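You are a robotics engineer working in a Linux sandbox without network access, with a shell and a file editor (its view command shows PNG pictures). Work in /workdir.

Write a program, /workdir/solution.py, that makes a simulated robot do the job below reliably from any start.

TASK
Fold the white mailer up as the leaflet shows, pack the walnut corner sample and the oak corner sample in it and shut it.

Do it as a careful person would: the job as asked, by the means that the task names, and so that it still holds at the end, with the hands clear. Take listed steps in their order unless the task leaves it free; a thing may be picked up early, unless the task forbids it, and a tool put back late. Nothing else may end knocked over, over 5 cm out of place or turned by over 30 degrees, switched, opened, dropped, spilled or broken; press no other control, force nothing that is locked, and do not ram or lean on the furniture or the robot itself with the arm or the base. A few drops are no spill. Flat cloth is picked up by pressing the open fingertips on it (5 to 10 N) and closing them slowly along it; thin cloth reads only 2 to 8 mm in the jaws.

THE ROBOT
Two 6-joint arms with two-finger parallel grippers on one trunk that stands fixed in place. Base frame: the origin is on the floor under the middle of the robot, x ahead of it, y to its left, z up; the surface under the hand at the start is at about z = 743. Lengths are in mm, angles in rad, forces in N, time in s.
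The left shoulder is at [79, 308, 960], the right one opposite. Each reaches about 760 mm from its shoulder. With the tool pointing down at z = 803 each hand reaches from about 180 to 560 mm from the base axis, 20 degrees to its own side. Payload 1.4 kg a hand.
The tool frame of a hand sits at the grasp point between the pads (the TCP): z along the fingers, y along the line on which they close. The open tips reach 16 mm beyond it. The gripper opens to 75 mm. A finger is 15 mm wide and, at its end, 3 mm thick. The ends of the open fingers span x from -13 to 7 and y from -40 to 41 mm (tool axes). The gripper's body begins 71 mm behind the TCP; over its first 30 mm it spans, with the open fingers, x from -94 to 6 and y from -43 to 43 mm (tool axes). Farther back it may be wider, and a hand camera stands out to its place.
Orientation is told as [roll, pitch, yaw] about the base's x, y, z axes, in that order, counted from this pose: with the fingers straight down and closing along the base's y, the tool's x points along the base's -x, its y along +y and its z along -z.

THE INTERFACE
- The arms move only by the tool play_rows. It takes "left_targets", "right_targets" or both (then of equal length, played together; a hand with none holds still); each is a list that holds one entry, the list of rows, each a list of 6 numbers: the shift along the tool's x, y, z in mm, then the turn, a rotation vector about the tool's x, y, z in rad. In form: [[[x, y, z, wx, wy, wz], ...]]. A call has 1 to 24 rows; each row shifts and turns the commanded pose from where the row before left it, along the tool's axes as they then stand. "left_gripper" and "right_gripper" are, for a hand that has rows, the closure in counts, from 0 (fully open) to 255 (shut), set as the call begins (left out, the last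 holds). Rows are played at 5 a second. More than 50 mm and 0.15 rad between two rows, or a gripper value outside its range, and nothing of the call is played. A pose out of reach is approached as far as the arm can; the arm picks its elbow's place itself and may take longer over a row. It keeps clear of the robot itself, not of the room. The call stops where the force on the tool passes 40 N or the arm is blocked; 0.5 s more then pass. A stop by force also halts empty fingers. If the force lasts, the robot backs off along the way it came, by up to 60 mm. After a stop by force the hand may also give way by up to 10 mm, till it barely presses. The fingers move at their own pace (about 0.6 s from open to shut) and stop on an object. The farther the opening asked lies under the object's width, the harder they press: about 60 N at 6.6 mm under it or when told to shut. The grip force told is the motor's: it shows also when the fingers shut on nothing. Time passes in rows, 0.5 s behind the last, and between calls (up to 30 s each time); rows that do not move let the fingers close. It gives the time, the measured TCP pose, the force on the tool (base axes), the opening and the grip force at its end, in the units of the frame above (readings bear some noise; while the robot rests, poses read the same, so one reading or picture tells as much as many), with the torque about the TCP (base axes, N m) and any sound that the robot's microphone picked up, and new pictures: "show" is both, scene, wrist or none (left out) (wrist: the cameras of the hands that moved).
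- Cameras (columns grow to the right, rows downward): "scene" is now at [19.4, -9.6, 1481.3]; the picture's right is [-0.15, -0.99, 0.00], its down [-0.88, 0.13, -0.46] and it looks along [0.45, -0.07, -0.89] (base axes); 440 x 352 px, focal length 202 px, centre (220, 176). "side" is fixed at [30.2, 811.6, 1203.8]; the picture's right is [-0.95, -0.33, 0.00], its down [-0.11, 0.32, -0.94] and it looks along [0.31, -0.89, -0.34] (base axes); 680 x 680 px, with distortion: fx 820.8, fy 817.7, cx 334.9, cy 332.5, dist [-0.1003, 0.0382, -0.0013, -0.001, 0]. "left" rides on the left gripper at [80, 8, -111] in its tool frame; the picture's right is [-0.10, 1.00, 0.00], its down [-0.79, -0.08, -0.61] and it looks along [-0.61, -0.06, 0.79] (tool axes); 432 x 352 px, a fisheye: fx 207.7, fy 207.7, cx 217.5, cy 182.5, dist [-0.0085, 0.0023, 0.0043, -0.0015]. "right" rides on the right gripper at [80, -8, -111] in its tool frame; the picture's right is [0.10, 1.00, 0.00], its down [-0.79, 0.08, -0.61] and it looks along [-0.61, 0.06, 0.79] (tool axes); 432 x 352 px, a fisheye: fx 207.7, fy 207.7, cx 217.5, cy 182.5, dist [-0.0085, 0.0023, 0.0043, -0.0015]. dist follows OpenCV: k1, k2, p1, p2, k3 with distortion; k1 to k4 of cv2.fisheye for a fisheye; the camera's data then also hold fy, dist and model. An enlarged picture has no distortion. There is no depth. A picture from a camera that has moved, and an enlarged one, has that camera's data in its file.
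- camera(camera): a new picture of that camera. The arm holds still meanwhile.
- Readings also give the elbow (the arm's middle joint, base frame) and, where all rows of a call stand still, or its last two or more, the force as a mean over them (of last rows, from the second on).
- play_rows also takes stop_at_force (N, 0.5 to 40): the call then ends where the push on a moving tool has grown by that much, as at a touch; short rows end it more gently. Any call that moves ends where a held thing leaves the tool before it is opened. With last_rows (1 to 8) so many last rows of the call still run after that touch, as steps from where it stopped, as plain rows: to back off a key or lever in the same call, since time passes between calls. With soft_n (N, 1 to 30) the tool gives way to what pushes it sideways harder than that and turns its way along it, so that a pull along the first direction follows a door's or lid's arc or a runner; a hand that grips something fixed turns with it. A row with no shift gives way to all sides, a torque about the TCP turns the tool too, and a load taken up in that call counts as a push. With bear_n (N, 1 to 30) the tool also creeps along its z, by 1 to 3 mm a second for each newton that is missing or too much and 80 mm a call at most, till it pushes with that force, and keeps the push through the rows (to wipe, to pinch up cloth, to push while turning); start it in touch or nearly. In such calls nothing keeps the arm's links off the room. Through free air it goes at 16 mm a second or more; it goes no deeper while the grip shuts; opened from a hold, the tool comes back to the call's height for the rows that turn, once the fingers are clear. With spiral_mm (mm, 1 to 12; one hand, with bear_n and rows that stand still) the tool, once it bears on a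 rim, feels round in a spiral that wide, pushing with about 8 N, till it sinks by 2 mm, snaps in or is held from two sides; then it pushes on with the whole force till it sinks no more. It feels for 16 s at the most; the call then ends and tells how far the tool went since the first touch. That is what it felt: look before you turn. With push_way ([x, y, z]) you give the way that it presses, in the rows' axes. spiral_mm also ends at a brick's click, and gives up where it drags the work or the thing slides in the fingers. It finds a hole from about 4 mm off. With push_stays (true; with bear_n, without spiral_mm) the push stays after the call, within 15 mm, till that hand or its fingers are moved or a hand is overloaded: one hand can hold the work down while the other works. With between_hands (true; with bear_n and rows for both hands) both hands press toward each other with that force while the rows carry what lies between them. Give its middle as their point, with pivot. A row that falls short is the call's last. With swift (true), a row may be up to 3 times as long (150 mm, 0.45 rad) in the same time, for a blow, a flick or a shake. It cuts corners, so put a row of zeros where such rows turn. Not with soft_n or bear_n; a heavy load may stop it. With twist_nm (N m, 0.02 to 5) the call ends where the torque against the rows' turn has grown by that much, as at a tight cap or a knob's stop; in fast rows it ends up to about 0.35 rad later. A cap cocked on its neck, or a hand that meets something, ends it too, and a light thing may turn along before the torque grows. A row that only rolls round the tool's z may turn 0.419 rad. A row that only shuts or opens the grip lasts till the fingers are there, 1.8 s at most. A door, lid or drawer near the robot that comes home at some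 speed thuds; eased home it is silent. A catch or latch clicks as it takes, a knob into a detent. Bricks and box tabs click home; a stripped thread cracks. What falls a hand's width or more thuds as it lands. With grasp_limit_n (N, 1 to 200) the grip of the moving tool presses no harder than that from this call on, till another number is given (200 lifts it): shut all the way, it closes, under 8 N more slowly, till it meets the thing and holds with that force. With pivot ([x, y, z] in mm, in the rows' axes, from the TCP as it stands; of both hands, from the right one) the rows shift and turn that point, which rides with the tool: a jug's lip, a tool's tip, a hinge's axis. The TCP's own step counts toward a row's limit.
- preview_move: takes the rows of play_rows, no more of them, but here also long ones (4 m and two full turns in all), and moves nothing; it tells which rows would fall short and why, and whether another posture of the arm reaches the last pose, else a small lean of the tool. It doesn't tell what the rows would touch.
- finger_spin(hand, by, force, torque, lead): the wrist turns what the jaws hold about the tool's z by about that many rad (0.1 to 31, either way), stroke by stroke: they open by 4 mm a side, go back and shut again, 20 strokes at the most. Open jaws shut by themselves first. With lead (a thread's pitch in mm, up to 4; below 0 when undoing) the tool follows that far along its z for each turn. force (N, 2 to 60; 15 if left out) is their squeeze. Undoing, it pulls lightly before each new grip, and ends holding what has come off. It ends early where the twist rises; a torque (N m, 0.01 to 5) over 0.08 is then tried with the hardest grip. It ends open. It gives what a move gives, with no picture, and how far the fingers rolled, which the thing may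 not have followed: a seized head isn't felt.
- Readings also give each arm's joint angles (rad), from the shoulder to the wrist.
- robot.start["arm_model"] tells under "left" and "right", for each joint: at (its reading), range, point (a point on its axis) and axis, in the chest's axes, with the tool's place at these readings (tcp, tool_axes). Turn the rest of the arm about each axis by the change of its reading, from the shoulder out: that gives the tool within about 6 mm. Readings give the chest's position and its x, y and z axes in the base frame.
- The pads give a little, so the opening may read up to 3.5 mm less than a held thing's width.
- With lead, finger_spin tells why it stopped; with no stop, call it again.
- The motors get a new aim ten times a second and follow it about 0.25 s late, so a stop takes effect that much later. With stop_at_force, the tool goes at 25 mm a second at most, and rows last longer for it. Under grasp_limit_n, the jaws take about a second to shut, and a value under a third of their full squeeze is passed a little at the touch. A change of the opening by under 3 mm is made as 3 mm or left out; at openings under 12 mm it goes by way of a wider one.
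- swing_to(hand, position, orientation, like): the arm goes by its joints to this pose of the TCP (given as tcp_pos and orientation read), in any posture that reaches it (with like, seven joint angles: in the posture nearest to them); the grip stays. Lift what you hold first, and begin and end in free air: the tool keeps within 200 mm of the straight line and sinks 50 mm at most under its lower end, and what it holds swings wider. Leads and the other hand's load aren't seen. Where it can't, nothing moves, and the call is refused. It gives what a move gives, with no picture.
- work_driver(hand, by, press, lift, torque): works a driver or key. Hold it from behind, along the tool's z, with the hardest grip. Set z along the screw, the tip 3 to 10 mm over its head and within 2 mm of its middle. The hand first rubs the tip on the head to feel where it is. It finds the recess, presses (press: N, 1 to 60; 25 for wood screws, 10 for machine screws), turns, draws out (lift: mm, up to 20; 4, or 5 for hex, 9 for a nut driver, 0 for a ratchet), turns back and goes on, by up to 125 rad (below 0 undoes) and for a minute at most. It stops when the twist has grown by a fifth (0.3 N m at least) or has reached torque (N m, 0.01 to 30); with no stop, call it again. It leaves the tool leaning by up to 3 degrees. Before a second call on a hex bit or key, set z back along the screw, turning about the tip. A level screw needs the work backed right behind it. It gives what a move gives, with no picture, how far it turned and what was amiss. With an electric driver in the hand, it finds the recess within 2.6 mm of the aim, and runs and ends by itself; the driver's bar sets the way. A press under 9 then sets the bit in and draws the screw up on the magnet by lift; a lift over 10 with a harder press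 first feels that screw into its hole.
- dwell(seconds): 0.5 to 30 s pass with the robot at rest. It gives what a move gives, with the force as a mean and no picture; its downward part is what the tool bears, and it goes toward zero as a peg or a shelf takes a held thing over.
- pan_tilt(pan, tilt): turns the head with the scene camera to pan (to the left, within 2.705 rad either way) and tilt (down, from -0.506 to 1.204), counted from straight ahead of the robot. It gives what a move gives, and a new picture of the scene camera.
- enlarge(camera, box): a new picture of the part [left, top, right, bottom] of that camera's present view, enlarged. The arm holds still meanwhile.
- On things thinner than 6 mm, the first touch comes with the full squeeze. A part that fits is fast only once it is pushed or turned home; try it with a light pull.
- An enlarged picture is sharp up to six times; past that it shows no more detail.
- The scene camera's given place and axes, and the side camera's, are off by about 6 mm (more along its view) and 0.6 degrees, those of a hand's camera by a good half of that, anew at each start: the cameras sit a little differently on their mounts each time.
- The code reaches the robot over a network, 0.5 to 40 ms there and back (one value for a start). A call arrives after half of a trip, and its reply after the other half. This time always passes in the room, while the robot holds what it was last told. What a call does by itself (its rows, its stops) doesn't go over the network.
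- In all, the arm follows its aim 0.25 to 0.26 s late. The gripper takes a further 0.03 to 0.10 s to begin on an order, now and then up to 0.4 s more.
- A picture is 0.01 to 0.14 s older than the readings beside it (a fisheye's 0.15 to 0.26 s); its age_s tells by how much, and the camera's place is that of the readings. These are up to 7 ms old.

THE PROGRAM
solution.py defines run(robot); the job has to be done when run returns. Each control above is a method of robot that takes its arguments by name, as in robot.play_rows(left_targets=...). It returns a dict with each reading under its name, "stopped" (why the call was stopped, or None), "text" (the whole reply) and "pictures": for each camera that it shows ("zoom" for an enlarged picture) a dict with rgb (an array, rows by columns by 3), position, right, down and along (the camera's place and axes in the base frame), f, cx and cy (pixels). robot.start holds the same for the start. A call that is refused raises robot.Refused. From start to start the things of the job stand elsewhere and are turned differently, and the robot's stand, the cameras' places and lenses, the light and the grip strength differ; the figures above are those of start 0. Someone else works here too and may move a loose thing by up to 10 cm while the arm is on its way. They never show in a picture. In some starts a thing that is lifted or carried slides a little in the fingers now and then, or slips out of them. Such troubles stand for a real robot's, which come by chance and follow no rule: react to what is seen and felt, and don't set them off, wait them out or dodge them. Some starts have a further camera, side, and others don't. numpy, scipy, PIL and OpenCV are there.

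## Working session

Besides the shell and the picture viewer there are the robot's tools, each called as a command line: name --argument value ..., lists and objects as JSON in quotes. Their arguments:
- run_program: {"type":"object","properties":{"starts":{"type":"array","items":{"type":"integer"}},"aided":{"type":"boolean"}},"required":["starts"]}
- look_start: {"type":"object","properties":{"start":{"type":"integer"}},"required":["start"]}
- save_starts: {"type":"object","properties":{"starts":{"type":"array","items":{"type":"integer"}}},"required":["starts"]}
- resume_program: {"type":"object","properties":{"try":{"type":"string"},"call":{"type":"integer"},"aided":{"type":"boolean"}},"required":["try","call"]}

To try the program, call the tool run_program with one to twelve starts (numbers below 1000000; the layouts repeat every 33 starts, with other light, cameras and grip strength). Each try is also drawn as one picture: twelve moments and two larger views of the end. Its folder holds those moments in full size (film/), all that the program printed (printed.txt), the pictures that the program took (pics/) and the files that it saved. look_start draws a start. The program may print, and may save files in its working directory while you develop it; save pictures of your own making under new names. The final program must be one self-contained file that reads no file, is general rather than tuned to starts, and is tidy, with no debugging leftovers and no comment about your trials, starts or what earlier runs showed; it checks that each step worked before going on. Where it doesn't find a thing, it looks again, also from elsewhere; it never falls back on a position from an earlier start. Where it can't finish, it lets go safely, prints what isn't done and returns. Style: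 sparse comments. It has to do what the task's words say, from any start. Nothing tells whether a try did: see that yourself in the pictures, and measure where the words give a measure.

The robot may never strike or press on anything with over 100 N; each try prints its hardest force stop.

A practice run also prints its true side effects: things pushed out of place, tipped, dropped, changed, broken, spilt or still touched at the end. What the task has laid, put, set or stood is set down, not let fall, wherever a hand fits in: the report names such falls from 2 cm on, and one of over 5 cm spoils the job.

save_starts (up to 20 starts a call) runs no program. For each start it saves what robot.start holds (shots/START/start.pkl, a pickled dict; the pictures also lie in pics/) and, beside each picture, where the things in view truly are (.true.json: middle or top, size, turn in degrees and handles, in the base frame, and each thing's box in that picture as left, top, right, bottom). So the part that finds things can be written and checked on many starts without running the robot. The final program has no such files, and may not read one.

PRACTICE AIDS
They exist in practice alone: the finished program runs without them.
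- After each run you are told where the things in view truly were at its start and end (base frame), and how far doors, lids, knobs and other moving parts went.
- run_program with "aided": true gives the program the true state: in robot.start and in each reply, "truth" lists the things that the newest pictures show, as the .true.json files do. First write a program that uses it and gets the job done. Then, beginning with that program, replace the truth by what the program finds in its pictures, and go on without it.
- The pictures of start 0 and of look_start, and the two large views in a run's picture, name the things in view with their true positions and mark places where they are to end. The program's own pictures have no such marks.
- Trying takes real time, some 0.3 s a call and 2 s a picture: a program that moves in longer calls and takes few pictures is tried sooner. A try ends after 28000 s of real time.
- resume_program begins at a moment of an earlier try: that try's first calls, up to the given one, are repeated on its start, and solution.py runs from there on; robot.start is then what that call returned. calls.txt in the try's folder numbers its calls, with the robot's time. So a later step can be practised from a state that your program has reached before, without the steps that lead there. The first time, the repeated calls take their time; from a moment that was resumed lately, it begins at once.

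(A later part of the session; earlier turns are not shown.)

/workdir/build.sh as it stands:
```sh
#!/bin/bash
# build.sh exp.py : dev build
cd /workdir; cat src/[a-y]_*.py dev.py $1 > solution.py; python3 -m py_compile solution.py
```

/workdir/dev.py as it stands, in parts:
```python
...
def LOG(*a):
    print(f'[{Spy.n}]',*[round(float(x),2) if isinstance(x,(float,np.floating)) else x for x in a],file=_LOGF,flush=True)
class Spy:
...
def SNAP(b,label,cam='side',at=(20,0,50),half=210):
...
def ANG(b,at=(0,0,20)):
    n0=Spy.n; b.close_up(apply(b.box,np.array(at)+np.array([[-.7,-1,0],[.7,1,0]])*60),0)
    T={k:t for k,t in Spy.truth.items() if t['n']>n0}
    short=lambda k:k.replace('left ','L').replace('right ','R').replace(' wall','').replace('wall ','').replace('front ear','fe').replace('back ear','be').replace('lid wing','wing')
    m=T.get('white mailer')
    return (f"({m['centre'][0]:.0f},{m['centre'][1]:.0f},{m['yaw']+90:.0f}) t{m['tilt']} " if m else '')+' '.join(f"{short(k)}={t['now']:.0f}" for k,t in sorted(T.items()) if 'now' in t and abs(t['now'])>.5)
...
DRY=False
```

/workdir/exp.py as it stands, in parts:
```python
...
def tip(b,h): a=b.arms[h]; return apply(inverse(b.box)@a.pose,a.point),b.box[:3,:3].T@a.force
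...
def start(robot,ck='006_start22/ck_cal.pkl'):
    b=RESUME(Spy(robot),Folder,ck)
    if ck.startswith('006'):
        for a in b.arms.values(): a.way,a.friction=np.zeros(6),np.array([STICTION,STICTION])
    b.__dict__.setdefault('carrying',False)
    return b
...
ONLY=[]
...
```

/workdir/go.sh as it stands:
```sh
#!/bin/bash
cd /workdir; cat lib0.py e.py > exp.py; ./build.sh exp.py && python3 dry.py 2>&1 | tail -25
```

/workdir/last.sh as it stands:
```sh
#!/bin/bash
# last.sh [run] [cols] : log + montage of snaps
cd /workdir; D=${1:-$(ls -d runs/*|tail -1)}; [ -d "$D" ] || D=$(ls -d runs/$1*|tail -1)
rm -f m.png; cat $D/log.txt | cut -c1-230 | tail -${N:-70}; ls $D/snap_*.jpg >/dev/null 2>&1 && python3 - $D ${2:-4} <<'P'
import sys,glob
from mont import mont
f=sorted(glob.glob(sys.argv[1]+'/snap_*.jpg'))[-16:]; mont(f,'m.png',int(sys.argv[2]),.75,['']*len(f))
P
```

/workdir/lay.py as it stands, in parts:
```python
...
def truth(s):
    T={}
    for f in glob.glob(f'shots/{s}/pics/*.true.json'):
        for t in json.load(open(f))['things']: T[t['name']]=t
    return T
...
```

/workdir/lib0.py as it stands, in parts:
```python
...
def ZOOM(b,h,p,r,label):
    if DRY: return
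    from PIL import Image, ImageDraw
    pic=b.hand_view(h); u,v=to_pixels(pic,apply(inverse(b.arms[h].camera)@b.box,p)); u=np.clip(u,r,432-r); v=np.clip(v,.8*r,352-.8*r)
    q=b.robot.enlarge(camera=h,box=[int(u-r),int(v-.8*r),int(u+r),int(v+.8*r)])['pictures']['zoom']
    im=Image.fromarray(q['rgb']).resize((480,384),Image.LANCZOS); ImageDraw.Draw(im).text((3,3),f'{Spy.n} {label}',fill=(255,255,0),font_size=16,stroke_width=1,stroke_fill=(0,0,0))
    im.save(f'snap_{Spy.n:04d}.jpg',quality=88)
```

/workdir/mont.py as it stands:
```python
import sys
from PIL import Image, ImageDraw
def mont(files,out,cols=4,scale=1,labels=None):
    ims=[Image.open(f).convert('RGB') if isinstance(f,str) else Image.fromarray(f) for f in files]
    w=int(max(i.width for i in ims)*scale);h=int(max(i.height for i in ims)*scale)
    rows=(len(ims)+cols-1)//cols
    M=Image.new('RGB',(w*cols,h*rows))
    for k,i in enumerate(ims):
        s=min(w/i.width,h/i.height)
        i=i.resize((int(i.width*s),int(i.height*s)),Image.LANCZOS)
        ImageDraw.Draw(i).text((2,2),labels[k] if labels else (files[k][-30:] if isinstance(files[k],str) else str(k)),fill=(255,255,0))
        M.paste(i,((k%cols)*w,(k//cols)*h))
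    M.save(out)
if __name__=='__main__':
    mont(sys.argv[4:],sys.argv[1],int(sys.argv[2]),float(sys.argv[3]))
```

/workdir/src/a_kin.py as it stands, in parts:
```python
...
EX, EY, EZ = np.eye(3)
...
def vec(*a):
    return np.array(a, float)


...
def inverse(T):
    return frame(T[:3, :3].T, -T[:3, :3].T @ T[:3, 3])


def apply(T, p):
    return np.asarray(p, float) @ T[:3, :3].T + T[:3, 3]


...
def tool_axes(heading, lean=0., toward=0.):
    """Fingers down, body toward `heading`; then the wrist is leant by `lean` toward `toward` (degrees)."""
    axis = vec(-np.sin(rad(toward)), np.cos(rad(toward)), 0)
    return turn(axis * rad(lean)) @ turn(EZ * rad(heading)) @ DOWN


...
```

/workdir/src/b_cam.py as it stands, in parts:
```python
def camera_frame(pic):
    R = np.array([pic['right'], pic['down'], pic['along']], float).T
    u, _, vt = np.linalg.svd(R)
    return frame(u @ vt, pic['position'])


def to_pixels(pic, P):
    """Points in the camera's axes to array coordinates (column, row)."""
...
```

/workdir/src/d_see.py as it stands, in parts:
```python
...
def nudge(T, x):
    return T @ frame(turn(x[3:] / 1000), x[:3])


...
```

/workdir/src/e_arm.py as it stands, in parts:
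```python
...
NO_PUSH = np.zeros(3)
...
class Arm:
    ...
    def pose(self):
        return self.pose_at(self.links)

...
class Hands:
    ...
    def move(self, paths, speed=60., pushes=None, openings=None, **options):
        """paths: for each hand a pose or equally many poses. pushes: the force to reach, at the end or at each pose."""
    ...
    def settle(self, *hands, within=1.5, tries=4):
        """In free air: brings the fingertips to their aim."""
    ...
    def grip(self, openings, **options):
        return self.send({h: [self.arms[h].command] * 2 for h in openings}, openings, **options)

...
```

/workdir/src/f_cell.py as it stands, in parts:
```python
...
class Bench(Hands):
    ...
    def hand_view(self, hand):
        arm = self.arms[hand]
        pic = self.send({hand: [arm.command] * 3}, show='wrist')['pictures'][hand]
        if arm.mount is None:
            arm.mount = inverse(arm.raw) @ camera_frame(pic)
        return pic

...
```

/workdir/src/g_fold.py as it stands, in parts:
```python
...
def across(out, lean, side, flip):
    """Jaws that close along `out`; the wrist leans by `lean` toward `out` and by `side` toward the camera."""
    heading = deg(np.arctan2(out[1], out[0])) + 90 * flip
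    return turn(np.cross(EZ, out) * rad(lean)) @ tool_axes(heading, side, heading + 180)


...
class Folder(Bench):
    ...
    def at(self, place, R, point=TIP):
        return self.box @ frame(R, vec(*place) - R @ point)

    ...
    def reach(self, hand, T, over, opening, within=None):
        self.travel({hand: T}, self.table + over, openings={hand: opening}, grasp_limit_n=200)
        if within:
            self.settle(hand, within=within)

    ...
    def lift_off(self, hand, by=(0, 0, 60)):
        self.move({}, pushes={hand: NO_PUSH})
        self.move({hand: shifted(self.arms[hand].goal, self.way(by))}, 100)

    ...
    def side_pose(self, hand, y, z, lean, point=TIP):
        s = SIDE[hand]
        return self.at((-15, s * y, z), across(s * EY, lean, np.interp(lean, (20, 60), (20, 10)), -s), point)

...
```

resume_program --try "064_start22" --call 305 --aided true

```text
start 22: the program ran to its end; ended at 478 s after 40 calls; force stops 0; side effects: sample mailer right front ear is still touched; sample mailer right back ear is still touched; picture: runs/069_start22/film.png
truly, at the start (base frame, mm): white mailer middle [394.0, 32.0, 758.0], turned -81.0 degrees; walnut corner sample middle [514.0, 326.0, 766.0], turned -88.0 degrees; white mailer inside top [398.0, 32.0, 759.0], turned -81.0 degrees; oak corner sample middle [520.0, -260.0, 766.0], turned -50.0 degrees; white mailer left front ear middle [277.0, 150.0, 758.0], turned to -0.0 degrees (shut 90.0, open 0.0); white mailer left outer wall middle [372.0, 170.0, 758.0], turned to 0.0 degrees (shut 90.0, open 0.0); white mailer left wall top middle [366.0, 204.0, 758.0], turned to -0.0 degrees (shut 90.0, open 0.0); white mailer left inner wall middle [361.0, 238.0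, 758.0], turned to -0.0 degrees (shut 90.0, open 0.0); white mailer front wall middle [297.0, 16.0, 758.0], turned to 0.0 degrees (shut 90.0, open 0.0); white mailer left back ear middle [468.0, 180.0, 758.0], turned to 0.0 degrees (shut 90.0, open 0.0); white mailer back wall middle [491.0, 47.0, 758.0], turned to 0.0 degrees (shut 90.0, open 0.0); white mailer right front ear middle [320.0, -117.0, 758.0], turned to -0.0 degrees (shut 90.0, open 0.0); white mailer left lid wing middle [568.0, 182.0, 758.0], turned to 0.0 degrees (shut 90.0, open 0.0); white mailer right outer wall middle [416.0, -106.0, 758.0], turned to 0.0 degrees (shut 90.0, open 0.0); white mailer lid middle [586.0, 63.0, 758.0], turned to -0.0 degrees (shut 90.0, open 0.0); packing work board middle [523.0, -49.0, 752.0], turned -81.0 degrees
truly, at the end (base frame, mm): white mailer middle [393.0, 24.0, 758.0], turned -82.0 degrees; walnut corner sample middle [514.0, 326.0, 766.0], turned -88.0 degrees; white mailer inside top [397.0, 25.0, 759.0], turned -82.0 degrees; oak corner sample middle [520.0, -260.0, 766.0], turned -50.0 degrees; white mailer left wall top middle [379.0, 128.0, 822.0], turned to 69.5 degrees (shut 90.0, open 0.0); white mailer right front ear middle [362.0, -67.0, 788.0], turned to 128.4 degrees (shut 90.0, open 0.0); white mailer left lid wing middle [445.0, 152.0, 888.0], turned to 9.9 degrees (shut 90.0, open 0.0); white mailer left inner wall middle [380.0, 124.0, 792.0], turned to 108.6 degrees (shut 90.0, open 0.0); white mailer left back ear middle [416.0, 133.0, 789.0], turned to 89.6 degrees (shut 90.0, open 0.0); white mailer right back ear middle [445.0, -62.0, 789.0], turned to 115.5 degrees (shut 90.0, open 0.0); white mailer left outer wall middle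 [379.0, 132.0, 790.0], turned to 89.8 degrees (shut 90.0, open 0.0); white mailer left front ear middle [344.0, 124.0, 787.0], turned to 89.6 degrees (shut 90.0, open 0.0); white mailer front wall middle [328.0, 16.0, 789.0], turned to 91.4 degrees (shut 90.0, open 0.0); white mailer back wall middle [460.0, 33.0, 790.0], turned to 88.0 degrees (shut 90.0, open 0.0); white mailer right outer wall middle [411.0, -115.0, 758.0], turned to 0.2 degrees (shut 90.0, open 0.0); white mailer lid middle [465.0, 34.0, 886.0], turned to -1.2 degrees (shut 90.0, open 0.0)
truly, parts that move: white mailer left front ear turns from 90 (shut) to 0 (open) degrees: -0 at the start, -0 to 89.6 on the way, 89.6 at the end; white mailer left outer wall turns from 90 (shut) to 0 (open) degrees: 0 at the start, 0 to 90 on the way, 89.8 at the end; white mailer left wall top turns from 90 (shut) to 0 (open) degrees: -0 at the start, -0 to 70 on the way, 69.5 at the end; white mailer left inner wall turns from 90 (shut) to 0 (open) degrees: -0 at the start, -0 to 110.1 on the way, 108.6 at the end; white mailer front wall turns from 90 (shut) to 0 (open) degrees: 0 at the start, 0 to 91.4 on the way, 91.4 at the end; white mailer left back ear turns from 90 (shut) to 0 (open) degrees: 0 at the start, 0 to 89.6 on the way, 89.6 at the end; white mailer back wall turns from 90 (shut) to 0 (open) degrees: 0 at the start, 0 to 88 on the way, 88 at the end; white mailer right front ear turns from 90 (shut) to 0 (open) degrees: -0 at the start, -0 to 128.4 on the way, 128.4 at the end
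```

```bash
cd /workdir && N=24 ./last.sh "" 3
```

```text
[308] sq30 [ 1.   0.2 -0.1] 69.9 110.1 [-15.  105.9  26.3] to [-15. 105.  26.] op 8.7 (393,24,8) t0 Linner=110 Louter=90 Ltop=70
[310] sq10 [ 1.4 -0.5  0. ] 69.9 110.1 [-14.9 106.   26.4] to [-15. 105.  26.] op 8.7 (393,24,8) t0 Linner=110 Louter=90 Ltop=70
[312] down [-0.8  0.6 17.8] 69.9 110.1 [-16.3 106.   25.2] to [-15. 105.  22.] op 8.7 (393,24,8) t0 Linner=110 Louter=90 Ltop=70
[314] down [-1.2  0.9 25.3] 70.0 110.1 [-22.  106.7  19.9] to [-15. 105.  22.] op 8.7 (393,24,8) t0 Linner=110 Louter=90 Ltop=70
[317] open [ 0.6 -0.1  0. ] 69.5 108.9 [-15.7 105.9  26.8] to [-15. 105.  22.] op 19.8 (393,24,8) t0 Linner=109 Louter=90 Ltop=70
[324] tilted [ 2.8 -2.7 -0.8] 69.5 108.6 [-43.8 106.4  76.4] to [-42. 105.  78.] op 19.8 (393,24,8) t0 Linner=109 Louter=90 Ltop=70
[326] sq6 [ 1.9 -1.8 -0.3] 69.5 108.7 [-43.4 106.5  76.5] to [-42. 105.  78.] op 10.3 (393,24,8) t0 Linner=109 Louter=90 Ltop=70
[328] on [-4.9  4.4 10.8] 69.5 108.7 [-43.1 104.7  71.5] to [-42. 105.  66.] op 10.6 (393,24,8) t0 Linner=109 Louter=90 Ltop=70
[329] SNAP 1on
[331] 10 [-5.2  1.7 20.7] 69.6 108.6 [-43.  105.5  68.8] to [-42. 105.  66.] op 10.6 (393,24,8) t0 Linner=109 Louter=90 Ltop=70
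[333] 20 [-4.4  2.5 24.8] 69.6 108.5 [-45.3 106.3  65.1] to [-42. 105.  66.] op 10.6 (393,24,8) t0 Linner=108 Louter=90 Ltop=70
[335] 28 [-6.1  2.4 31.7] 69.7 108.5 [-48.  108.4  62.2] to [-42. 105.  66.] op 10.6 (393,24,8) t0 Linner=108 Louter=90 Ltop=70
[337] 35 [-3.9  3.  36.7] 69.7 108.5 [-49.  107.9  61.3] to [-42. 105.  66.] op 10.3 (393,24,8) t0 Linner=108 Louter=90 Ltop=70
[338] SNAP 1pressed
[341] open [ 0.  -0.3  0.9] 69.5 108.7 [-42.1 104.2  70.8] to [-42. 105.  66.] op 20.5 (393,24,8) t0 Linner=109 Louter=90 Ltop=70
[344] off [-0.8  0.1 -3.8] 69.5 108.6 [-38.6 101.2 132. ] to [-42. 105. 126.] op 20.5 (393,24,8) t0 Linner=109 Louter=90 Ltop=70
[344] 
[345] SNAP 1sq
```

View /workdir/m.png

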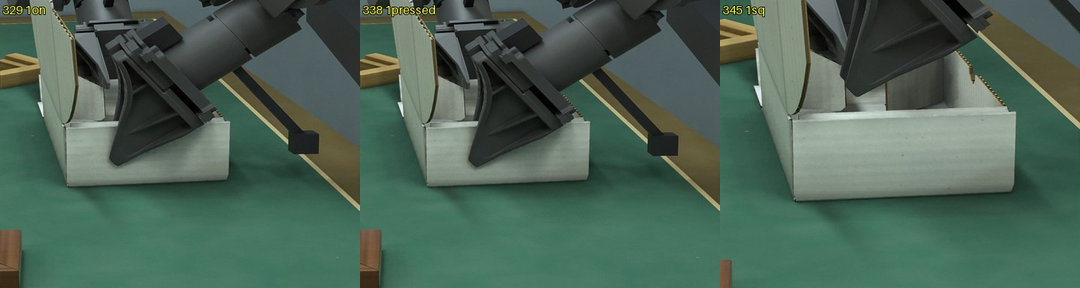

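```bash
cd /workdir && cat > e.py <<'E'
def run(robot):
    b=start(robot,'064_start22/ck_305.pkl'); ONLY.extend('Louter'.split())
    def S(t):
        if DRY: return
        ANG(b,(0,100,50)); LOG(t,b.arms[L].force,tip(b,L)[0],b.arms[L].opening,*[Spy.truth['left '+k]['now'] for k in('outer wall','wall top','inner wall')])
    b.move({L:b.side_pose(L,105,26,0)},20,{L:NO_PUSH},{L:20})
    P=vec(6,0,-71); pose=lambda z,side:b.at((-28,105,z),across(EY,0,side,-1),P)
    b.arms[L].point=P
    b.move({L:[pose(82,46)]},60); b.settle(L); S('tilted')
    b.move({L:pose(70,46)},20); S('on'); SNAP(b,'1on','side',(-30,100,40),150)
    try:
        for f in (15,25,33):
            b.move({},pushes={L:-f*EZ}); S(f)
            for g in (12,20,35):
                r=b.grip({L:0},grasp_limit_n=g); S(f'  sq{g} {r["left_grasp_force"]}')
            b.grip({L:16}); S('open')
    except Trouble: S('stop')
    SNAP(b,'1pressed','side',(-30,100,40),150)
    b.move({},pushes={L:NO_PUSH}); b.grip({L:20}); S('open')
    b.lift_off(L); S('off'); LOG(b.heard); SNAP(b,'1sq','side',(0,100,40),110)
E
./go.sh
```

```text
dry ok
```

resume_program --try "064_start22" --call 305 --aided true

```text
start 22: the program ran to its end; ended at 488 s after 48 calls; force stops 0; side effects: sample mailer right front ear is still touched; sample mailer right back ear is still touched; picture: runs/070_start22/film.png
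truly, at the start (base frame, mm): white mailer middle [394.0, 32.0, 758.0], turned -81.0 degrees; walnut corner sample middle [514.0, 326.0, 766.0], turned -88.0 degrees; white mailer inside top [398.0, 32.0, 759.0], turned -81.0 degrees; oak corner sample middle [520.0, -260.0, 766.0], turned -50.0 degrees; white mailer left front ear middle [277.0, 150.0, 758.0], turned to -0.0 degrees (shut 90.0, open 0.0); white mailer left outer wall middle [372.0, 170.0, 758.0], turned to 0.0 degrees (shut 90.0, open 0.0); white mailer left wall top middle [366.0, 204.0, 758.0], turned to -0.0 degrees (shut 90.0, open 0.0); white mailer left inner wall middle [361.0, 238.0, 758.0], turned to -0.0 degrees (shut 90.0, open 0.0); white mailer front wall middle [297.0, 16.0, 758.0], turned to 0.0 degrees (shut 90.0, open 0.0); white mailer left back ear middle [468.0, 180.0, 758.0], turned to 0.0 degrees (shut 90.0, open 0.0); white mailer back wall middle [491.0, 47.0, 758.0], turned to 0.0 degrees (shut 90.0, open 0.0); white mailer right front ear middle [320.0, -117.0, 758.0], turned to -0.0 degrees (shut 90.0, open 0.0); white mailer left lid wing middle [568.0, 182.0, 758.0], turned to 0.0 degrees (shut 90.0, open 0.0); white mailer right outer wall middle [416.0, -106.0, 758.0], turned to 0.0 degrees (shut 90.0, open 0.0); white mailer lid middle [586.0, 63.0, 758.0], turned to -0.0 degrees (shut 90.0, open 0.0); packing work board middle [523.0, -49.0, 752.0], turned -81.0 degrees
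truly, at the end (base frame, mm): white mailer middle [393.0, 24.0, 758.0], turned -82.0 degrees; walnut corner sample middle [514.0, 326.0, 766.0], turned -88.0 degrees; white mailer inside top [397.0, 25.0, 759.0], turned -82.0 degrees; oak corner sample middle [520.0, -260.0, 766.0], turned -50.0 degrees; white mailer left wall top middle [379.0, 128.0, 822.0], turned to 69.5 degrees (shut 90.0, open 0.0); white mailer left lid wing middle [445.0, 152.0, 888.0], turned to 9.9 degrees (shut 90.0, open 0.0); white mailer right front ear middle [362.0, -67.0, 788.0], turned to 128.5 degrees (shut 90.0, open 0.0); white mailer left back ear middle [417.0, 133.0, 789.0], turned to 89.6 degrees (shut 90.0, open 0.0); white mailer left inner wall middle [380.0, 124.0, 792.0], turned to 108.9 degrees (shut 90.0, open 0.0); white mailer right back ear middle [445.0, -62.0, 789.0], turned to 115.6 degrees (shut 90.0, open 0.0); white mailer left outer wall middle [379.0, 131.0, 790.0], turned to 89.9 degrees (shut 90.0, open 0.0); white mailer front wall middle [328.0, 15.0, 789.0], turned to 91.4 degrees (shut 90.0, open 0.0); white mailer left front ear middle [344.0, 123.0, 787.0], turned to 89.6 degrees (shut 90.0, open 0.0); white mailer back wall middle [460.0, 33.0, 790.0], turned to 88.0 degrees (shut 90.0, open 0.0); white mailer right outer wall middle [411.0, -115.0, 758.0], turned to 0.2 degrees (shut 90.0, open 0.0); white mailer lid middle [465.0, 33.0, 886.0], turned to -1.1 degrees (shut 90.0, open 0.0)
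truly, parts that move: white mailer left front ear turns from 90 (shut) to 0 (open) degrees: -0 at the start, -0 to 89.6 on the way, 89.6 at the end; white mailer left outer wall turns from 90 (shut) to 0 (open) degrees: 0 at the start, 0 to 90 on the way, 89.9 at the end; white mailer left wall top turns from 90 (shut) to 0 (open) degrees: -0 at the start, -0 to 70.5 on the way, 69.5 at the end; white mailer left inner wall turns from 90 (shut) to 0 (open) degrees: -0 at the start, -0 to 110 on the way, 108.9 at the end; white mailer front wall turns from 90 (shut) to 0 (open) degrees: 0 at the start, 0 to 91.4 on the way, 91.4 at the end; white mailer left back ear turns from 90 (shut) to 0 (open) degrees: 0 at the start, 0 to 89.6 on the way, 89.6 at the end; white mailer back wall turns from 90 (shut) to 0 (open) degrees: 0 at the start, 0 to 88 on the way, 88 at the end; white mailer right front ear turns from 90 (shut) to 0 (open) degrees: -0 at the start, -0 to 128.5 on the way, 128.5 at the end
```

```bash
cd /workdir && N=30 ./last.sh "" 3
```

```text
[312] tilted [ 2.8 -2.2 -1.6] [-28.8 105.5  82.2] 19.8 89.9 69.4 108.9
[314] on [ 0.  -0.6  3.4] [-28.6 104.5  71. ] 19.8 89.9 69.4 108.9
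[315] SNAP 1on
[317] 15 [-0.4  0.  18.7] [-29.7 103.4  69.5] 19.8 89.8 69.8 108.5
[319]   sq12 7.3 [-2.7  2.8 19.6] [-29.9 105.1  69.1] 13.3 89.9 69.5 108.9
[321]   sq20 28.2 [-0.6  2.4 20.6] [-30.  104.2  69.3] 9.9 89.9 69.4 109.3
[323]   sq35 34.8 [-2.4  3.5 19.1] [-30.  104.7  69.1] 8.7 90.0 70.1 110.0
[325] open [-2.2  1.1 17.4] [-29.3 103.2  69. ] 15.6 89.8 69.7 108.8
[327] 25 [-1.  -0.2 23.7] [-32.9 106.2  64.8] 15.6 89.8 69.9 108.7
[329]   sq12 8.6 [-0.9  1.  25.8] [-32.7 108.3  64.4] 11.0 89.9 69.5 109.2
[331]   sq20 19.2 [-1.8  2.7 24.6] [-33.1 107.2  64.8] 9.9 89.9 69.3 109.6
[333]   sq35 34.8 [-1.9  1.5 24.4] [-32.4 108.8  64.3] 8.7 90.0 70.2 109.8
[335] open [-0.7  0.6 24.4] [-32.8 105.9  65.1] 15.6 89.8 69.9 108.6
[337] 33 [-0.7 -1.9 30.6] [-34.4 106.1  62.3] 15.6 89.8 70.0 108.5
[339]   sq12 19.3 [-1.   1.2 34.2] [-34.2 108.3  62.3] 9.9 89.9 69.5 109.1
[341]   sq20 19.7 [-2.3  0.6 34.2] [-34.2 108.3  62.3] 9.9 89.9 69.5 109.2
[343]   sq35 30.3 [-1.8  1.4 32.2] [-34.2 108.6  62.2] 8.7 90.0 70.5 109.6
[345] open [-2.1 -1.7 33.2] [-34.4 106.1  62.4] 15.6 89.8 70.1 108.5
[346] SNAP 1pressed
[349] open [-0.5 -0.1 -0.3] [-27.4 101.7  71.3] 19.8 89.8 69.5 108.9
[352] off [-1.1 -1.3 -4.7] [-25.3 102.6 135.2] 19.8 89.9 69.5 108.9
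[352] 
[353] SNAP 1sq
```

```bash
cd /workdir && cat src/b_cam.py src/d_see.py; cat >> lib0.py <<'E'
def cam_pose(b,h,target,Rm,dist):
    a=b.arms[h]; M=nudge(a.mount,a.errors[12:]); return b.at(target,Rm,M[:3,3]+dist*M[:3,2])
def RECT(b,h,p,half,label):
    if DRY: return
    from PIL import Image, ImageDraw
    pic=b.hand_view(h); V=inverse(b.arms[h].camera)@b.box; u,v=to_pixels(pic,apply(V,p)); r=max(36,1.7*half*207/apply(V,p)[2])
    q=b.robot.enlarge(camera=h,box=[int(u-r),int(v-.8*r),int(u+r),int(v+.8*r)])['pictures']['zoom']
    k=240/half; J,I=np.meshgrid(np.arange(480)-240,np.arange(384)-192); P=np.stack([p[0]+J/k,p[1]-I/k,p[2]+0*I],-1)
    uv=to_pixels(q,apply(inverse(camera_frame(q))@camera_frame(pic)@V,P.reshape(-1,3))).reshape(384,480,2).astype('f')
    im=Image.fromarray(cv2.remap(q['rgb'],uv,None,cv2.INTER_CUBIC)); d=ImageDraw.Draw(im)
    for y in range(int(p[1]-half),int(p[1]+half)):
        i=192-(y-p[1])*k; d.line((0,i,20 if y%2 else 40,i),fill=(255,0,0))
        if y%2==0: d.text((42,i-6),str(y),fill=(255,0,0))
    im.save(f'snap_{Spy.n:04d}.jpg',quality=92)
E
cat > e.py <<'E'
def run(robot):
    b=start(robot)
    for p in ((-35,104,1.5),(-35,238,1.5),(-52,175,1.5)):
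        b.reach(L,cam_pose(b,L,p,tool_axes(0,55,180),65),60,0,2); RECT(b,L,p,20,'')
    b.reach(L,b.at((-90,241,22),tool_axes(0,62,180),b.arms[L].mount[:3,3]),30,0,2); ZOOM(b,L,(-46,241,0),45,'tab')
    LOG(b.robot.dwell(seconds=.5).keys())
E
./go.sh
```

```text
def camera_frame(pic):
    R = np.array([pic['right'], pic['down'], pic['along']], float).T
    u, _, vt = np.linalg.svd(R)
    return frame(u @ vt, pic['position'])


def to_pixels(pic, P):
    """Points in the camera's axes to array coordinates (column, row)."""
    P = np.asarray(P, float)
    if pic.get('model') == 'fisheye':
        r = np.maximum(np.hypot(P[..., 0], P[..., 1]), 1e-9)
        t = np.minimum(np.arctan2(r, P[..., 2]), 1.6)
        k = pic['dist']
        scale = t * (1 + k[0] * t ** 2 + k[1] * t ** 4 + k[2] * t ** 6 + k[3] * t ** 8) / r
    else:
        scale = 1 / np.maximum(P[..., 2], 1.)
    f = vec(pic['f'], pic.get('fy') or pic['f'])
    return P[..., :2] * scale[..., None] * f + vec(pic['cx'], pic['cy']) - 0.5


def to_rays(pic, uv):
    f = vec(pic['f'], pic.get('fy') or pic['f'])
    xy = (np.asarray(uv, float) + 0.5 - vec(pic['cx'], pic['cy'])) / f
    r = np.maximum(np.linalg.norm(xy, axis=-1, keepdims=True), 1e-9)
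    t = np.arctan(r)
    if pic.get('model') == 'fisheye':
        k, t = pic['dist'], r
        for _ in range(5):
            t = r / (1 + k[0] * t ** 2 + k[1] * t ** 4 + k[2] * t ** 6 + k[3] * t ** 8)
    return np.concatenate([xy / r * np.sin(t), np.cos(t)], -1)


def sample(image, uv):
    uv = np.asarray(uv, np.float32)
    flat = uv.reshape(-1, 2)
    padded = np.zeros((-(-len(flat) // 1024) * 1024 or 1024, 2), np.float32)
    padded[:len(flat)] = flat
    out = cv2.remap(image, padded.reshape(-1, 1024, 2), None, cv2.INTER_LINEAR, borderMode=cv2.BORDER_REPLICATE)
    return out.reshape((-1,) + image.shape[2:])[:len(flat)].reshape(uv.shape[:-1] + image.shape[2:])


def greenness(rgb):
    rgb = rgb.astype(np.float32)
    return (rgb[..., 1] - rgb[..., 0]) / (rgb[..., 1] + rgb[..., 0] + 10)


def in_picture(pic, uv, margin=3):
    h, w = pic['rgb'].shape[:2]
    ok = (uv[..., 0] > margin) & (uv[..., 0] < w - 1 - margin) & (uv[..., 1] > margin) & (uv[..., 1] < h - 1 - margin)
    if pic.get('model') == 'fisheye':
        ok &= np.hypot(uv[..., 0] - w / 2, uv[..., 1] - h / 2) < 0.5 * w - margin
    return ok


def top_view(pic, camera, z, xs, ys):
    """The picture laid onto the level plane at z; rows follow xs and columns ys."""
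    X, Y = np.meshgrid(xs, ys, indexing='ij')
    uv = to_pixels(pic, apply(inverse(camera), np.stack([X, Y, np.full(X.shape, z)], -1)))
    return sample(pic['rgb'], uv) * in_picture(pic, uv, 0)[..., None].astype(np.uint8)


def match_blank(pic, camera, z):
    """Rough pose of the flat blank, and the share of it and of its surround that fits."""
    step, reach, middle = 5., 62, vec(70, 0, 0)
    xs, ys = np.arange(-100, 1050, step), np.arange(-800, 800, step)
    view = top_view(pic, camera, z, xs, ys)
    green = greenness(view) > 0.16
    if green.sum() < 500:
        return None, 0.
    level = np.median(view[green][:, 1])
    white = ~green & (view.min(-1) > 0.95 * level)
    signed = white.astype(np.float32) - green
    best = (-1, None)
    for heading in range(0, 360, 3):
        shape = np.zeros((2 * reach + 1,) * 2, np.uint8)
        R = turn(EZ * rad(heading))
        for panel in PANELS.values():
            cv2.fillPoly(shape, [np.round(((panel[3] - middle) @ R.T)[:, 1::-1] / step + reach).astype(np.int32)], 1)
        template = 2. * shape - cv2.dilate(shape, np.ones((9, 9), np.uint8))
        score = cv2.matchTemplate(signed, template.astype(np.float32), cv2.TM_CCORR) / np.abs(template).sum()
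        i, k = np.unravel_index(score.argmax(), score.shape)
        if score[i, k] > best[0]:
            best = (score[i, k], frame(R, vec(xs[i + reach], ys[k + reach], z) - R @ middle))
    return best[1], best[0]


def peak(scores, offsets):
    """Sub-step place and height of each row's maximum."""
    rows = np.arange(len(scores))
    k = np.clip(scores.argmax(1), 1, scores.shape[1] - 2)
    a, b, c = scores[rows, k - 1], scores[rows, k], scores[rows, k + 1]
    fine = np.clip((c - a) / np.maximum(2 * (2 * b - a - c), 1e-6), -1, 1)
    return offsets[k] + fine * (offsets[1] - offsets[0]), b


def image_normals(pic, view, points, normals, tangents):
    uv = to_pixels(pic, apply(view, points))
    along = to_pixels(pic, apply(view, points + tangents)) - uv
    n = np.c_[-along[:, 1], along[:, 0]] / (np.linalg.norm(along, axis=1, keepdims=True) + 1e-9)
    return uv, n * np.sign(np.sum(n * (to_pixels(pic, apply(view, points + normals)) - uv), 1))[:, None]


def rim_matches(pic, view, reach):
    """Where the flat blank's rim shows as a step from white to green; view takes it into the camera's axes."""
    red = cv2.GaussianBlur(pic['rgb'][..., 0].astype(np.float32), (0, 0), 0.6)
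    green = cv2.GaussianBlur(greenness(pic['rgb']), (0, 0), 0.8)
    uv, n = image_normals(pic, view, RIM, RIM_NORMAL, np.cross(EZ, RIM_NORMAL))
    offsets = np.arange(-reach, reach + 0.1, 0.5)
    n1 = n[:, None]
    q = uv[:, None] + offsets[None, :, None] * n1
    bright = sample(red, q - n1)
    step = (bright - sample(red, q + n1)) * in_picture(pic, q)
    step *= (sample(green, q + 4 * n1) > 0.13) & (np.abs(sample(green, q - 4 * n1)) < 0.1)
    at, height = peak(step, offsets)
    ok = (height > max(12, 0.4 * np.percentile(height, 85))) & (apply(view, RIM)[:, 2] > 20)
    return RIM[ok], (uv + at[:, None] * n)[ok], n[ok]


def nudge(T, x):
    return T @ frame(turn(x[3:] / 1000), x[:3])


def fit_rim(pics, view, reaches):
    """Refines the blank's pose in the axes of one camera; also gives the number of rim points that fit."""
    good = 0
    for reach in reaches:
        found = [(pic, *rim_matches(pic, view, reach)) for pic in pics]

        def misses(x):
            V = inverse(nudge(inverse(view), x))
            return np.concatenate([np.sum((to_pixels(pic, apply(V, P)) - uv) * n, 1) for pic, P, uv, n in found])
        if sum(len(f[1]) for f in found) < 30:
            return view, 0
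        x = least_squares(lambda x: np.r_[misses(x), x[:3] / 40, x[3:] / 200], np.zeros(6),
                          loss='cauchy', f_scale=reach / 5, max_nfev=20).x
        good = int((np.abs(misses(x)) < 0.8).sum())
        view = inverse(nudge(inverse(view), x))
    return view, good


TIGHT ['run:1101', 'reach:748', 'travel:613'] left joint 119 slab 71 board -23 gap 404 [-39.  33. 141. -39.  39. -32.] [46. 99. -8.]
TIGHT ['run:1101', 'reach:748', 'travel:613'] left joint 119 slab 71 board -23 gap 404 [-39.  33. 141. -39.  39. -32.] [46. 99. -8.]
TIGHT ['run:1101', 'reach:748', 'travel:613'] left joint 48 slab 32 board -23 gap 459 [-15.  30. 161. -65.  21. -14.] [ 46. 233.  -8.]
TIGHT ['run:1102', 'reach:748', 'travel:613'] left joint 65 slab 37 board -23 gap 459 [-30.  29. 156. -55.  33. -25.] [ 29. 170.  -8.]
dry ok
```

```bash
cd /workdir && cat > e.py <<'E'
def run(robot):
    b=start(robot); C=b.arms[L].mount[:3,3]
    for p in ((-35,104,1.5),(-35,238,1.5),(-52,175,1.5)):
        b.reach(L,b.at(vec(*p)+(-62,0,52),tool_axes(0,42,180),C),60,0,2); RECT(b,L,p,20,'')
    b.reach(L,b.at((-95,241,26),tool_axes(0,58,180),C),30,0,2); ZOOM(b,L,(-46,241,0),45,'tab')
    LOG(b.robot.dwell(seconds=.5).keys())
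E
sed -i 's/r=max(36,1.7\*half\*207\/apply(V,p)\[2\])/r=max(36,1.3*half*207\/apply(V,p)[2]); v=min(v,352-.8*r)/' lib0.py; ./go.sh
```

```text
dry ok
```

resume_program --try "006_start22" --call 45 --aided true

```text
start 22: the program ran to its end; ended at 113 s after 22 calls; force stops 0; side effects: none; picture: runs/071_start22/film.png
truly, at the start (base frame, mm): white mailer middle [394.0, 32.0, 758.0], turned -81.0 degrees; walnut corner sample middle [514.0, 326.0, 766.0], turned -88.0 degrees; white mailer inside top [398.0, 32.0, 759.0], turned -81.0 degrees; oak corner sample middle [520.0, -260.0, 766.0], turned -50.0 degrees; white mailer left front ear middle [277.0, 150.0, 758.0], turned to -0.0 degrees (shut 90.0, open 0.0); white mailer left outer wall middle [372.0, 170.0, 758.0], turned to 0.0 degrees (shut 90.0, open 0.0); white mailer left wall top middle [366.0, 204.0, 758.0], turned to -0.0 degrees (shut 90.0, open 0.0); white mailer left inner wall middle [361.0, 238.0, 758.0], turned to -0.0 degrees (shut 90.0, open 0.0); white mailer front wall middle [297.0, 16.0, 758.0], turned to 0.0 degrees (shut 90.0, open 0.0); white mailer left back ear middle [468.0, 180.0, 758.0], turned to 0.0 degrees (shut 90.0, open 0.0); white mailer back wall middle [491.0, 47.0, 758.0], turned to 0.0 degrees (shut 90.0, open 0.0); white mailer right front ear middle [320.0, -117.0, 758.0], turned to -0.0 degrees (shut 90.0, open 0.0); white mailer left lid wing middle [568.0, 182.0, 758.0], turned to 0.0 degrees (shut 90.0, open 0.0); white mailer right outer wall middle [416.0, -106.0, 758.0], turned to 0.0 degrees (shut 90.0, open 0.0); white mailer lid middle [586.0, 63.0, 758.0], turned to -0.0 degrees (shut 90.0, open 0.0); packing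 work board middle [523.0, -49.0, 752.0], turned -81.0 degrees
truly, at the end (base frame, mm): white mailer middle [394.0, 32.0, 758.0], turned -81.0 degrees; walnut corner sample middle [514.0, 326.0, 766.0], turned -88.0 degrees; white mailer inside top [398.0, 32.0, 759.0], turned -81.0 degrees; oak corner sample middle [520.0, -260.0, 766.0], turned -50.0 degrees; white mailer left inner wall middle [361.0, 238.0, 758.0], turned to 0.0 degrees (shut 90.0, open 0.0); white mailer left wall top middle [366.0, 204.0, 758.0], turned to -0.0 degrees (shut 90.0, open 0.0); white mailer left outer wall middle [372.0, 170.0, 758.0], turned to 0.0 degrees (shut 90.0, open 0.0); white mailer left back ear middle [468.0, 180.0, 758.0], turned to 0.0 degrees (shut 90.0, open 0.0); white mailer left front ear middle [277.0, 150.0, 758.0], turned to 0.0 degrees (shut 90.0, open 0.0); white mailer left lid wing middle [568.0, 182.0, 758.0], turned to 0.0 degrees (shut 90.0, open 0.0); white mailer back wall middle [491.0, 47.0, 758.0], turned to 0.0 degrees (shut 90.0, open 0.0); white mailer front wall middle [297.0, 16.0, 758.0], turned to 0.0 degrees (shut 90.0, open 0.0); white mailer lid middle [586.0, 63.0, 758.0], turned to -0.0 degrees (shut 90.0, open 0.0); white mailer tuck flap middle [678.0, 77.0, 758.0], turned to -0.0 degrees (shut 90.0, open 0.0); packing work board middle [523.0, -49.0, 752.0], turned -81.0 degrees; white mailer right inner wall middle [427.0, -175.0, 758.0], turned to -0.0 degrees (shut 90.0, open 0.0)
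truly, parts that move: white mailer left front ear turns from 90 (shut) to 0 (open) degrees: -0 at the start, -0 to -0 on the way, 0 at the end; white mailer left outer wall turns from 90 (shut) to 0 (open) degrees: 0 at the start, 0 to 0 on the way, 0 at the end; white mailer left wall top turns from 90 (shut) to 0 (open) degrees: -0 at the start, -0 to -0 on the way, -0 at the end; white mailer left inner wall turns from 90 (shut) to 0 (open) degrees: -0 at the start, -0 to -0 on the way, 0 at the end; white mailer front wall turns from 90 (shut) to 0 (open) degrees: 0 at the start, 0 to 0 on the way, 0 at the end; white mailer left back ear turns from 90 (shut) to 0 (open) degrees: 0 at the start, 0 to 0 on the way, 0 at the end; white mailer back wall turns from 90 (shut) to 0 (open) degrees: 0 at the start, 0 to 0 on the way, 0 at the end; white mailer right front ear turns from 90 (shut) to 0 (open) degrees: -0 at the start, -0 to -0 on the way, -0 at the end
```

```bash
cd /workdir && sed -i "s/int(sys.argv\[2\]),.75/int(sys.argv[2]),1. if int(sys.argv[2])<3 else .75/" last.sh; N=30 ./last.sh "" 2
```

```text
[67] dict_keys(['stopped', 'text', 'time', 'left_tcp_pos', 'left_orientation', 'left_force', 'left_mean force', 'left_torque', 'left_opening', 'left_grasp_force', 'left_joint angles', 'left_elbow', 'right_tcp_pos', 'right_orientat
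```

View /workdir/m.png

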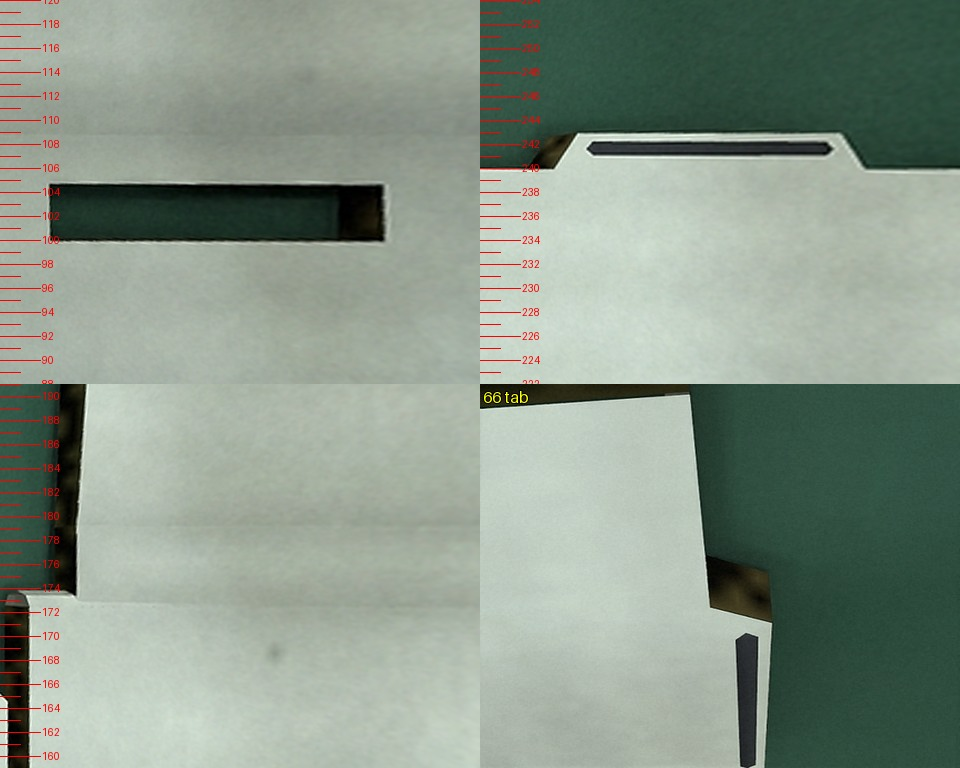

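```bash
cd /workdir && cat runs/071_start22/log.txt; python3 - <<'P'
import json,glob
f=glob.glob('shots/22/pics/*scene*.true.json')[0]
d=json.load(open(f))
for t in (d if isinstance(d,list) else d['things']):
    if any(k in t['name'] for k in ('left inner','left wall top','left outer','left front ear','inside')) or t['name']=='white mailer': print(t)
P
sed -n 292,299p runs/064_start22/calls.txt | cut -c1-300; ls runs/064_start22; cat runs/064_start22/printed.txt | head
```

```text
[67] dict_keys(['stopped', 'text', 'time', 'left_tcp_pos', 'left_orientation', 'left_force', 'left_mean force', 'left_torque', 'left_opening', 'left_grasp_force', 'left_joint angles', 'left_elbow', 'right_tcp_pos', 'right_orientation', 'right_force', 'right_mean force', 'right_torque', 'right_opening', 'right_grasp_force', 'right_joint angles', 'right_elbow', 'chest position', 'chest axes', 'head pan, tilt', 'truth', 'pictures'])
{'name': 'white mailer', 'centre': [394.0, 32.0, 758.0], 'size': [216.0, 133.0, 3.0], 'yaw': -81.0, 'tilt': 0, 'foot_top_z': [756.0, 759.0], 'box': [205, 192, 254, 219]}
{'name': 'white mailer inside', 'top': [398.0, 32.0, 759.0], 'size': [172.0, 106.0], 'yaw': -81.0}
{'name': 'white mailer left front ear', 'centre': [277.0, 150.0, 758.0], 'handles': [[277.0, 175.0, 758.0]], 'moves': 'turns', 'axis': [0.99, 0.16, 0.0], 'pivot': [280.0, 120.0, 758.0], 'now': -0.0, 'shut_open': [90.0, 0.0], 'box': [191, 219, 206, 233]}
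{'name': 'white mailer left outer wall', 'centre': [372.0, 170.0, 758.0], 'moves': 'turns', 'axis': [0.99, 0.16, 0.0], 'pivot': [377.0, 139.0, 758.0], 'now': 0.0, 'shut_open': [90.0, 0.0], 'box': [191, 192, 206, 219]}
{'name': 'white mailer left wall top', 'centre': [366.0, 204.0, 758.0], 'moves': 'turns', 'axis': [0.99, 0.16, 0.0], 'pivot': [367.0, 201.0, 758.0], 'now': -0.0, 'shut_open': [90.0, 0.0], 'box': [189, 193, 193, 218]}
{'name': 'white mailer left inner wall', 'centre': [361.0, 238.0, 758.0], 'handles': [[357.0, 261.0, 758.0]], 'moves': 'turns', 'axis': [0.99, 0.16, 0.0], 'pivot': [366.0, 208.0, 758.0], 'now': -0.0, 'shut_open': [90.0, 0.0], 'box': [176, 193, 192, 218]}
292 443.3 s enlarge
293 444.2 s play_rows
294 444.2 s enlarge
295 445.2 s play_rows
296 445.2 s enlarge
297 446.1 s play_rows
298 446.1 s enlarge
299 446.1 s camera
calls.txt
ck_299.pkl
ck_300.pkl
ck_305.pkl
film
film.png
log.txt
pics
printed.txt
snap_0299.jpg
snap_0300.jpg
snap_0305.jpg
solution.py
```

```bash
cd /workdir && cat > e.py <<'E'
def run(robot):
    b=start(robot,'070_start22/ck_315.pkl'); ONLY.extend('Louter'.split())
    def S(t):
        if DRY: return
        ANG(b,(0,100,50)); LOG(t,b.arms[L].force,tip(b,L)[0],b.arms[L].opening,*[Spy.truth['left '+k]['now'] for k in('outer wall','wall top','inner wall')])
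    for g in (40,12,6,3):
        r=b.grip({L:0},grasp_limit_n=g); S(f'  sq{g} {r["left_grasp_force"]}')
    try:
        for f in (8,15,25,33):
            b.move({},pushes={L:-f*EZ}); S(f)
        for g in (40,12,6,3,1):
            r=b.grip({L:0},grasp_limit_n=g); S(f'  sq{g} {r["left_grasp_force"]}')
    except Trouble: S('stop')
    ZOOM(b,R,(0,101,2),40,'tabs')
    b.move({},pushes={L:NO_PUSH}); b.grip({L:20}); S('open')
    b.lift_off(L); S('off'); LOG(b.heard); SNAP(b,'1sq','side',(0,100,40),110)
E
./go.sh
```

```text
dry ok
```

resume_program --try "070_start22" --call 315 --aided true

```text
start 22: the program ran to its end; ended at 477 s after 35 calls; force stops 0; side effects: sample mailer right front ear is still touched; sample mailer right back ear is still touched; picture: runs/072_start22/film.png
truly, at the start (base frame, mm): white mailer middle [394.0, 32.0, 758.0], turned -81.0 degrees; walnut corner sample middle [514.0, 326.0, 766.0], turned -88.0 degrees; white mailer inside top [398.0, 32.0, 759.0], turned -81.0 degrees; oak corner sample middle [520.0, -260.0, 766.0], turned -50.0 degrees; white mailer left front ear middle [277.0, 150.0, 758.0], turned to -0.0 degrees (shut 90.0, open 0.0); white mailer left outer wall middle [372.0, 170.0, 758.0], turned to 0.0 degrees (shut 90.0, open 0.0); white mailer left wall top middle [366.0, 204.0, 758.0], turned to -0.0 degrees (shut 90.0, open 0.0); white mailer left inner wall middle [361.0, 238.0, 758.0], turned to -0.0 degrees (shut 90.0, open 0.0); white mailer front wall middle [297.0, 16.0, 758.0], turned to 0.0 degrees (shut 90.0, open 0.0); white mailer left back ear middle [468.0, 180.0, 758.0], turned to 0.0 degrees (shut 90.0, open 0.0); white mailer back wall middle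 [491.0, 47.0, 758.0], turned to 0.0 degrees (shut 90.0, open 0.0); white mailer right front ear middle [320.0, -117.0, 758.0], turned to -0.0 degrees (shut 90.0, open 0.0); white mailer left lid wing middle [568.0, 182.0, 758.0], turned to 0.0 degrees (shut 90.0, open 0.0); white mailer right outer wall middle [416.0, -106.0, 758.0], turned to 0.0 degrees (shut 90.0, open 0.0); white mailer lid middle [586.0, 63.0, 758.0], turned to -0.0 degrees (shut 90.0, open 0.0); packing work board middle [523.0, -49.0, 752.0], turned -81.0 degrees
truly, at the end (base frame, mm): white mailer middle [393.0, 24.0, 758.0], turned -83.0 degrees; walnut corner sample middle [514.0, 326.0, 766.0], turned -88.0 degrees; white mailer inside top [397.0, 25.0, 759.0], turned -83.0 degrees; oak corner sample middle [520.0, -260.0, 766.0], turned -50.0 degrees; white mailer left wall top middle [379.0, 128.0, 822.0], turned to 69.6 degrees (shut 90.0, open 0.0); white mailer left lid wing middle [445.0, 152.0, 888.0], turned to 9.9 degrees (shut 90.0, open 0.0); white mailer right front ear middle [362.0, -67.0, 788.0], turned to 128.2 degrees (shut 90.0, open 0.0); white mailer left back ear middle [417.0, 133.0, 789.0], turned to 89.6 degrees (shut 90.0, open 0.0); white mailer right back ear middle [445.0, -62.0, 789.0], turned to 115.4 degrees (shut 90.0, open 0.0); white mailer left inner wall middle [380.0, 124.0, 792.0], turned to 107.7 degrees (shut 90.0, open 0.0); white mailer left outer wall middle [379.0, 132.0, 790.0], turned to 89.8 degrees (shut 90.0, open 0.0); white mailer front wall middle [328.0, 16.0, 789.0], turned to 91.4 degrees (shut 90.0, open 0.0); white mailer left front ear middle [344.0, 124.0, 787.0], turned to 89.6 degrees (shut 90.0, open 0.0); white mailer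 back wall middle [460.0, 33.0, 790.0], turned to 87.9 degrees (shut 90.0, open 0.0); white mailer right outer wall middle [411.0, -115.0, 758.0], turned to 0.2 degrees (shut 90.0, open 0.0); white mailer lid middle [465.0, 34.0, 886.0], turned to -1.3 degrees (shut 90.0, open 0.0)
truly, parts that move: white mailer left front ear turns from 90 (shut) to 0 (open) degrees: -0 at the start, -0 to 89.6 on the way, 89.6 at the end; white mailer left outer wall turns from 90 (shut) to 0 (open) degrees: 0 at the start, 0 to 90 on the way, 89.8 at the end; white mailer left wall top turns from 90 (shut) to 0 (open) degrees: -0 at the start, -0 to 70.2 on the way, 69.6 at the end; white mailer left inner wall turns from 90 (shut) to 0 (open) degrees: -0 at the start, -0 to 110.3 on the way, 107.7 at the end; white mailer front wall turns from 90 (shut) to 0 (open) degrees: 0 at the start, 0 to 91.4 on the way, 91.4 at the end; white mailer left back ear turns from 90 (shut) to 0 (open) degrees: 0 at the start, 0 to 89.6 on the way, 89.6 at the end; white mailer back wall turns from 90 (shut) to 0 (open) degrees: 0 at the start, 0 to 87.9 on the way, 87.9 at the end; white mailer right front ear turns from 90 (shut) to 0 (open) degrees: -0 at the start, -0 to 128.2 on the way, 128.2 at the end
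```

```bash
cd /workdir && N=30 ./last.sh "" 3
```

```text
[317]   sq40 36.8 [ 1.1 -1.2  5.4] [-27.6 105.4  70.9] 8.7 90.0 69.7 110.3
[319]   sq12 37.7 [ 1.  -1.3  6. ] [-27.8 105.3  70.8] 8.7 90.0 69.7 110.3
[321]   sq6 37.4 [ 0.7 -0.3  5.2] [-27.7 105.5  70.8] 8.7 90.0 69.7 110.3
[323]   sq3 37.6 [ 0.6 -1.3  5.1] [-27.7 105.5  70.8] 8.7 90.0 69.7 110.3
[325] 8 [-0.4 -0.6 12.9] [-27.7 105.4  70. ] 8.7 90.0 69.7 110.3
[327] 15 [-0.3 -0.2 18.3] [-29.1 105.4  69.2] 8.7 90.0 69.7 110.3
[329] 25 [-0.3 -1.3 26.5] [-33.2 108.2  64. ] 8.7 90.0 69.8 110.3
[331] 33 [-1.   0.5 33.5] [-34.8 107.6  62.3] 8.7 90.0 69.9 110.2
[333]   sq40 37.6 [-0.8 -0.7 34.8] [-34.9 107.5  62.3] 8.7 89.9 69.9 110.2
[335]   sq12 37.0 [-0.2  0.1 34.4] [-34.8 107.6  62.3] 8.7 89.9 70.0 110.1
[337]   sq6 37.6 [-0.6 -0.2 35. ] [-34.8 107.6  62.3] 8.7 89.9 70.0 110.1
[339]   sq3 37.6 [-0.4 -1.2 34.6] [-34.8 107.6  62.3] 8.7 89.9 70.1 110.0
[341]   sq1 37.6 [ 0. -1. 34.] [-34.7 107.9  62.3] 8.7 89.9 70.1 110.0
[346] open [ 0.1 -0.6  0.4] [-26.8 105.3  71.7] 19.8 89.8 69.6 107.8
[349] off [-1.1  0.4 -4. ] [-24.2 103.  136.9] 19.8 89.8 69.6 107.7
[349] 
[350] SNAP 1sq
```

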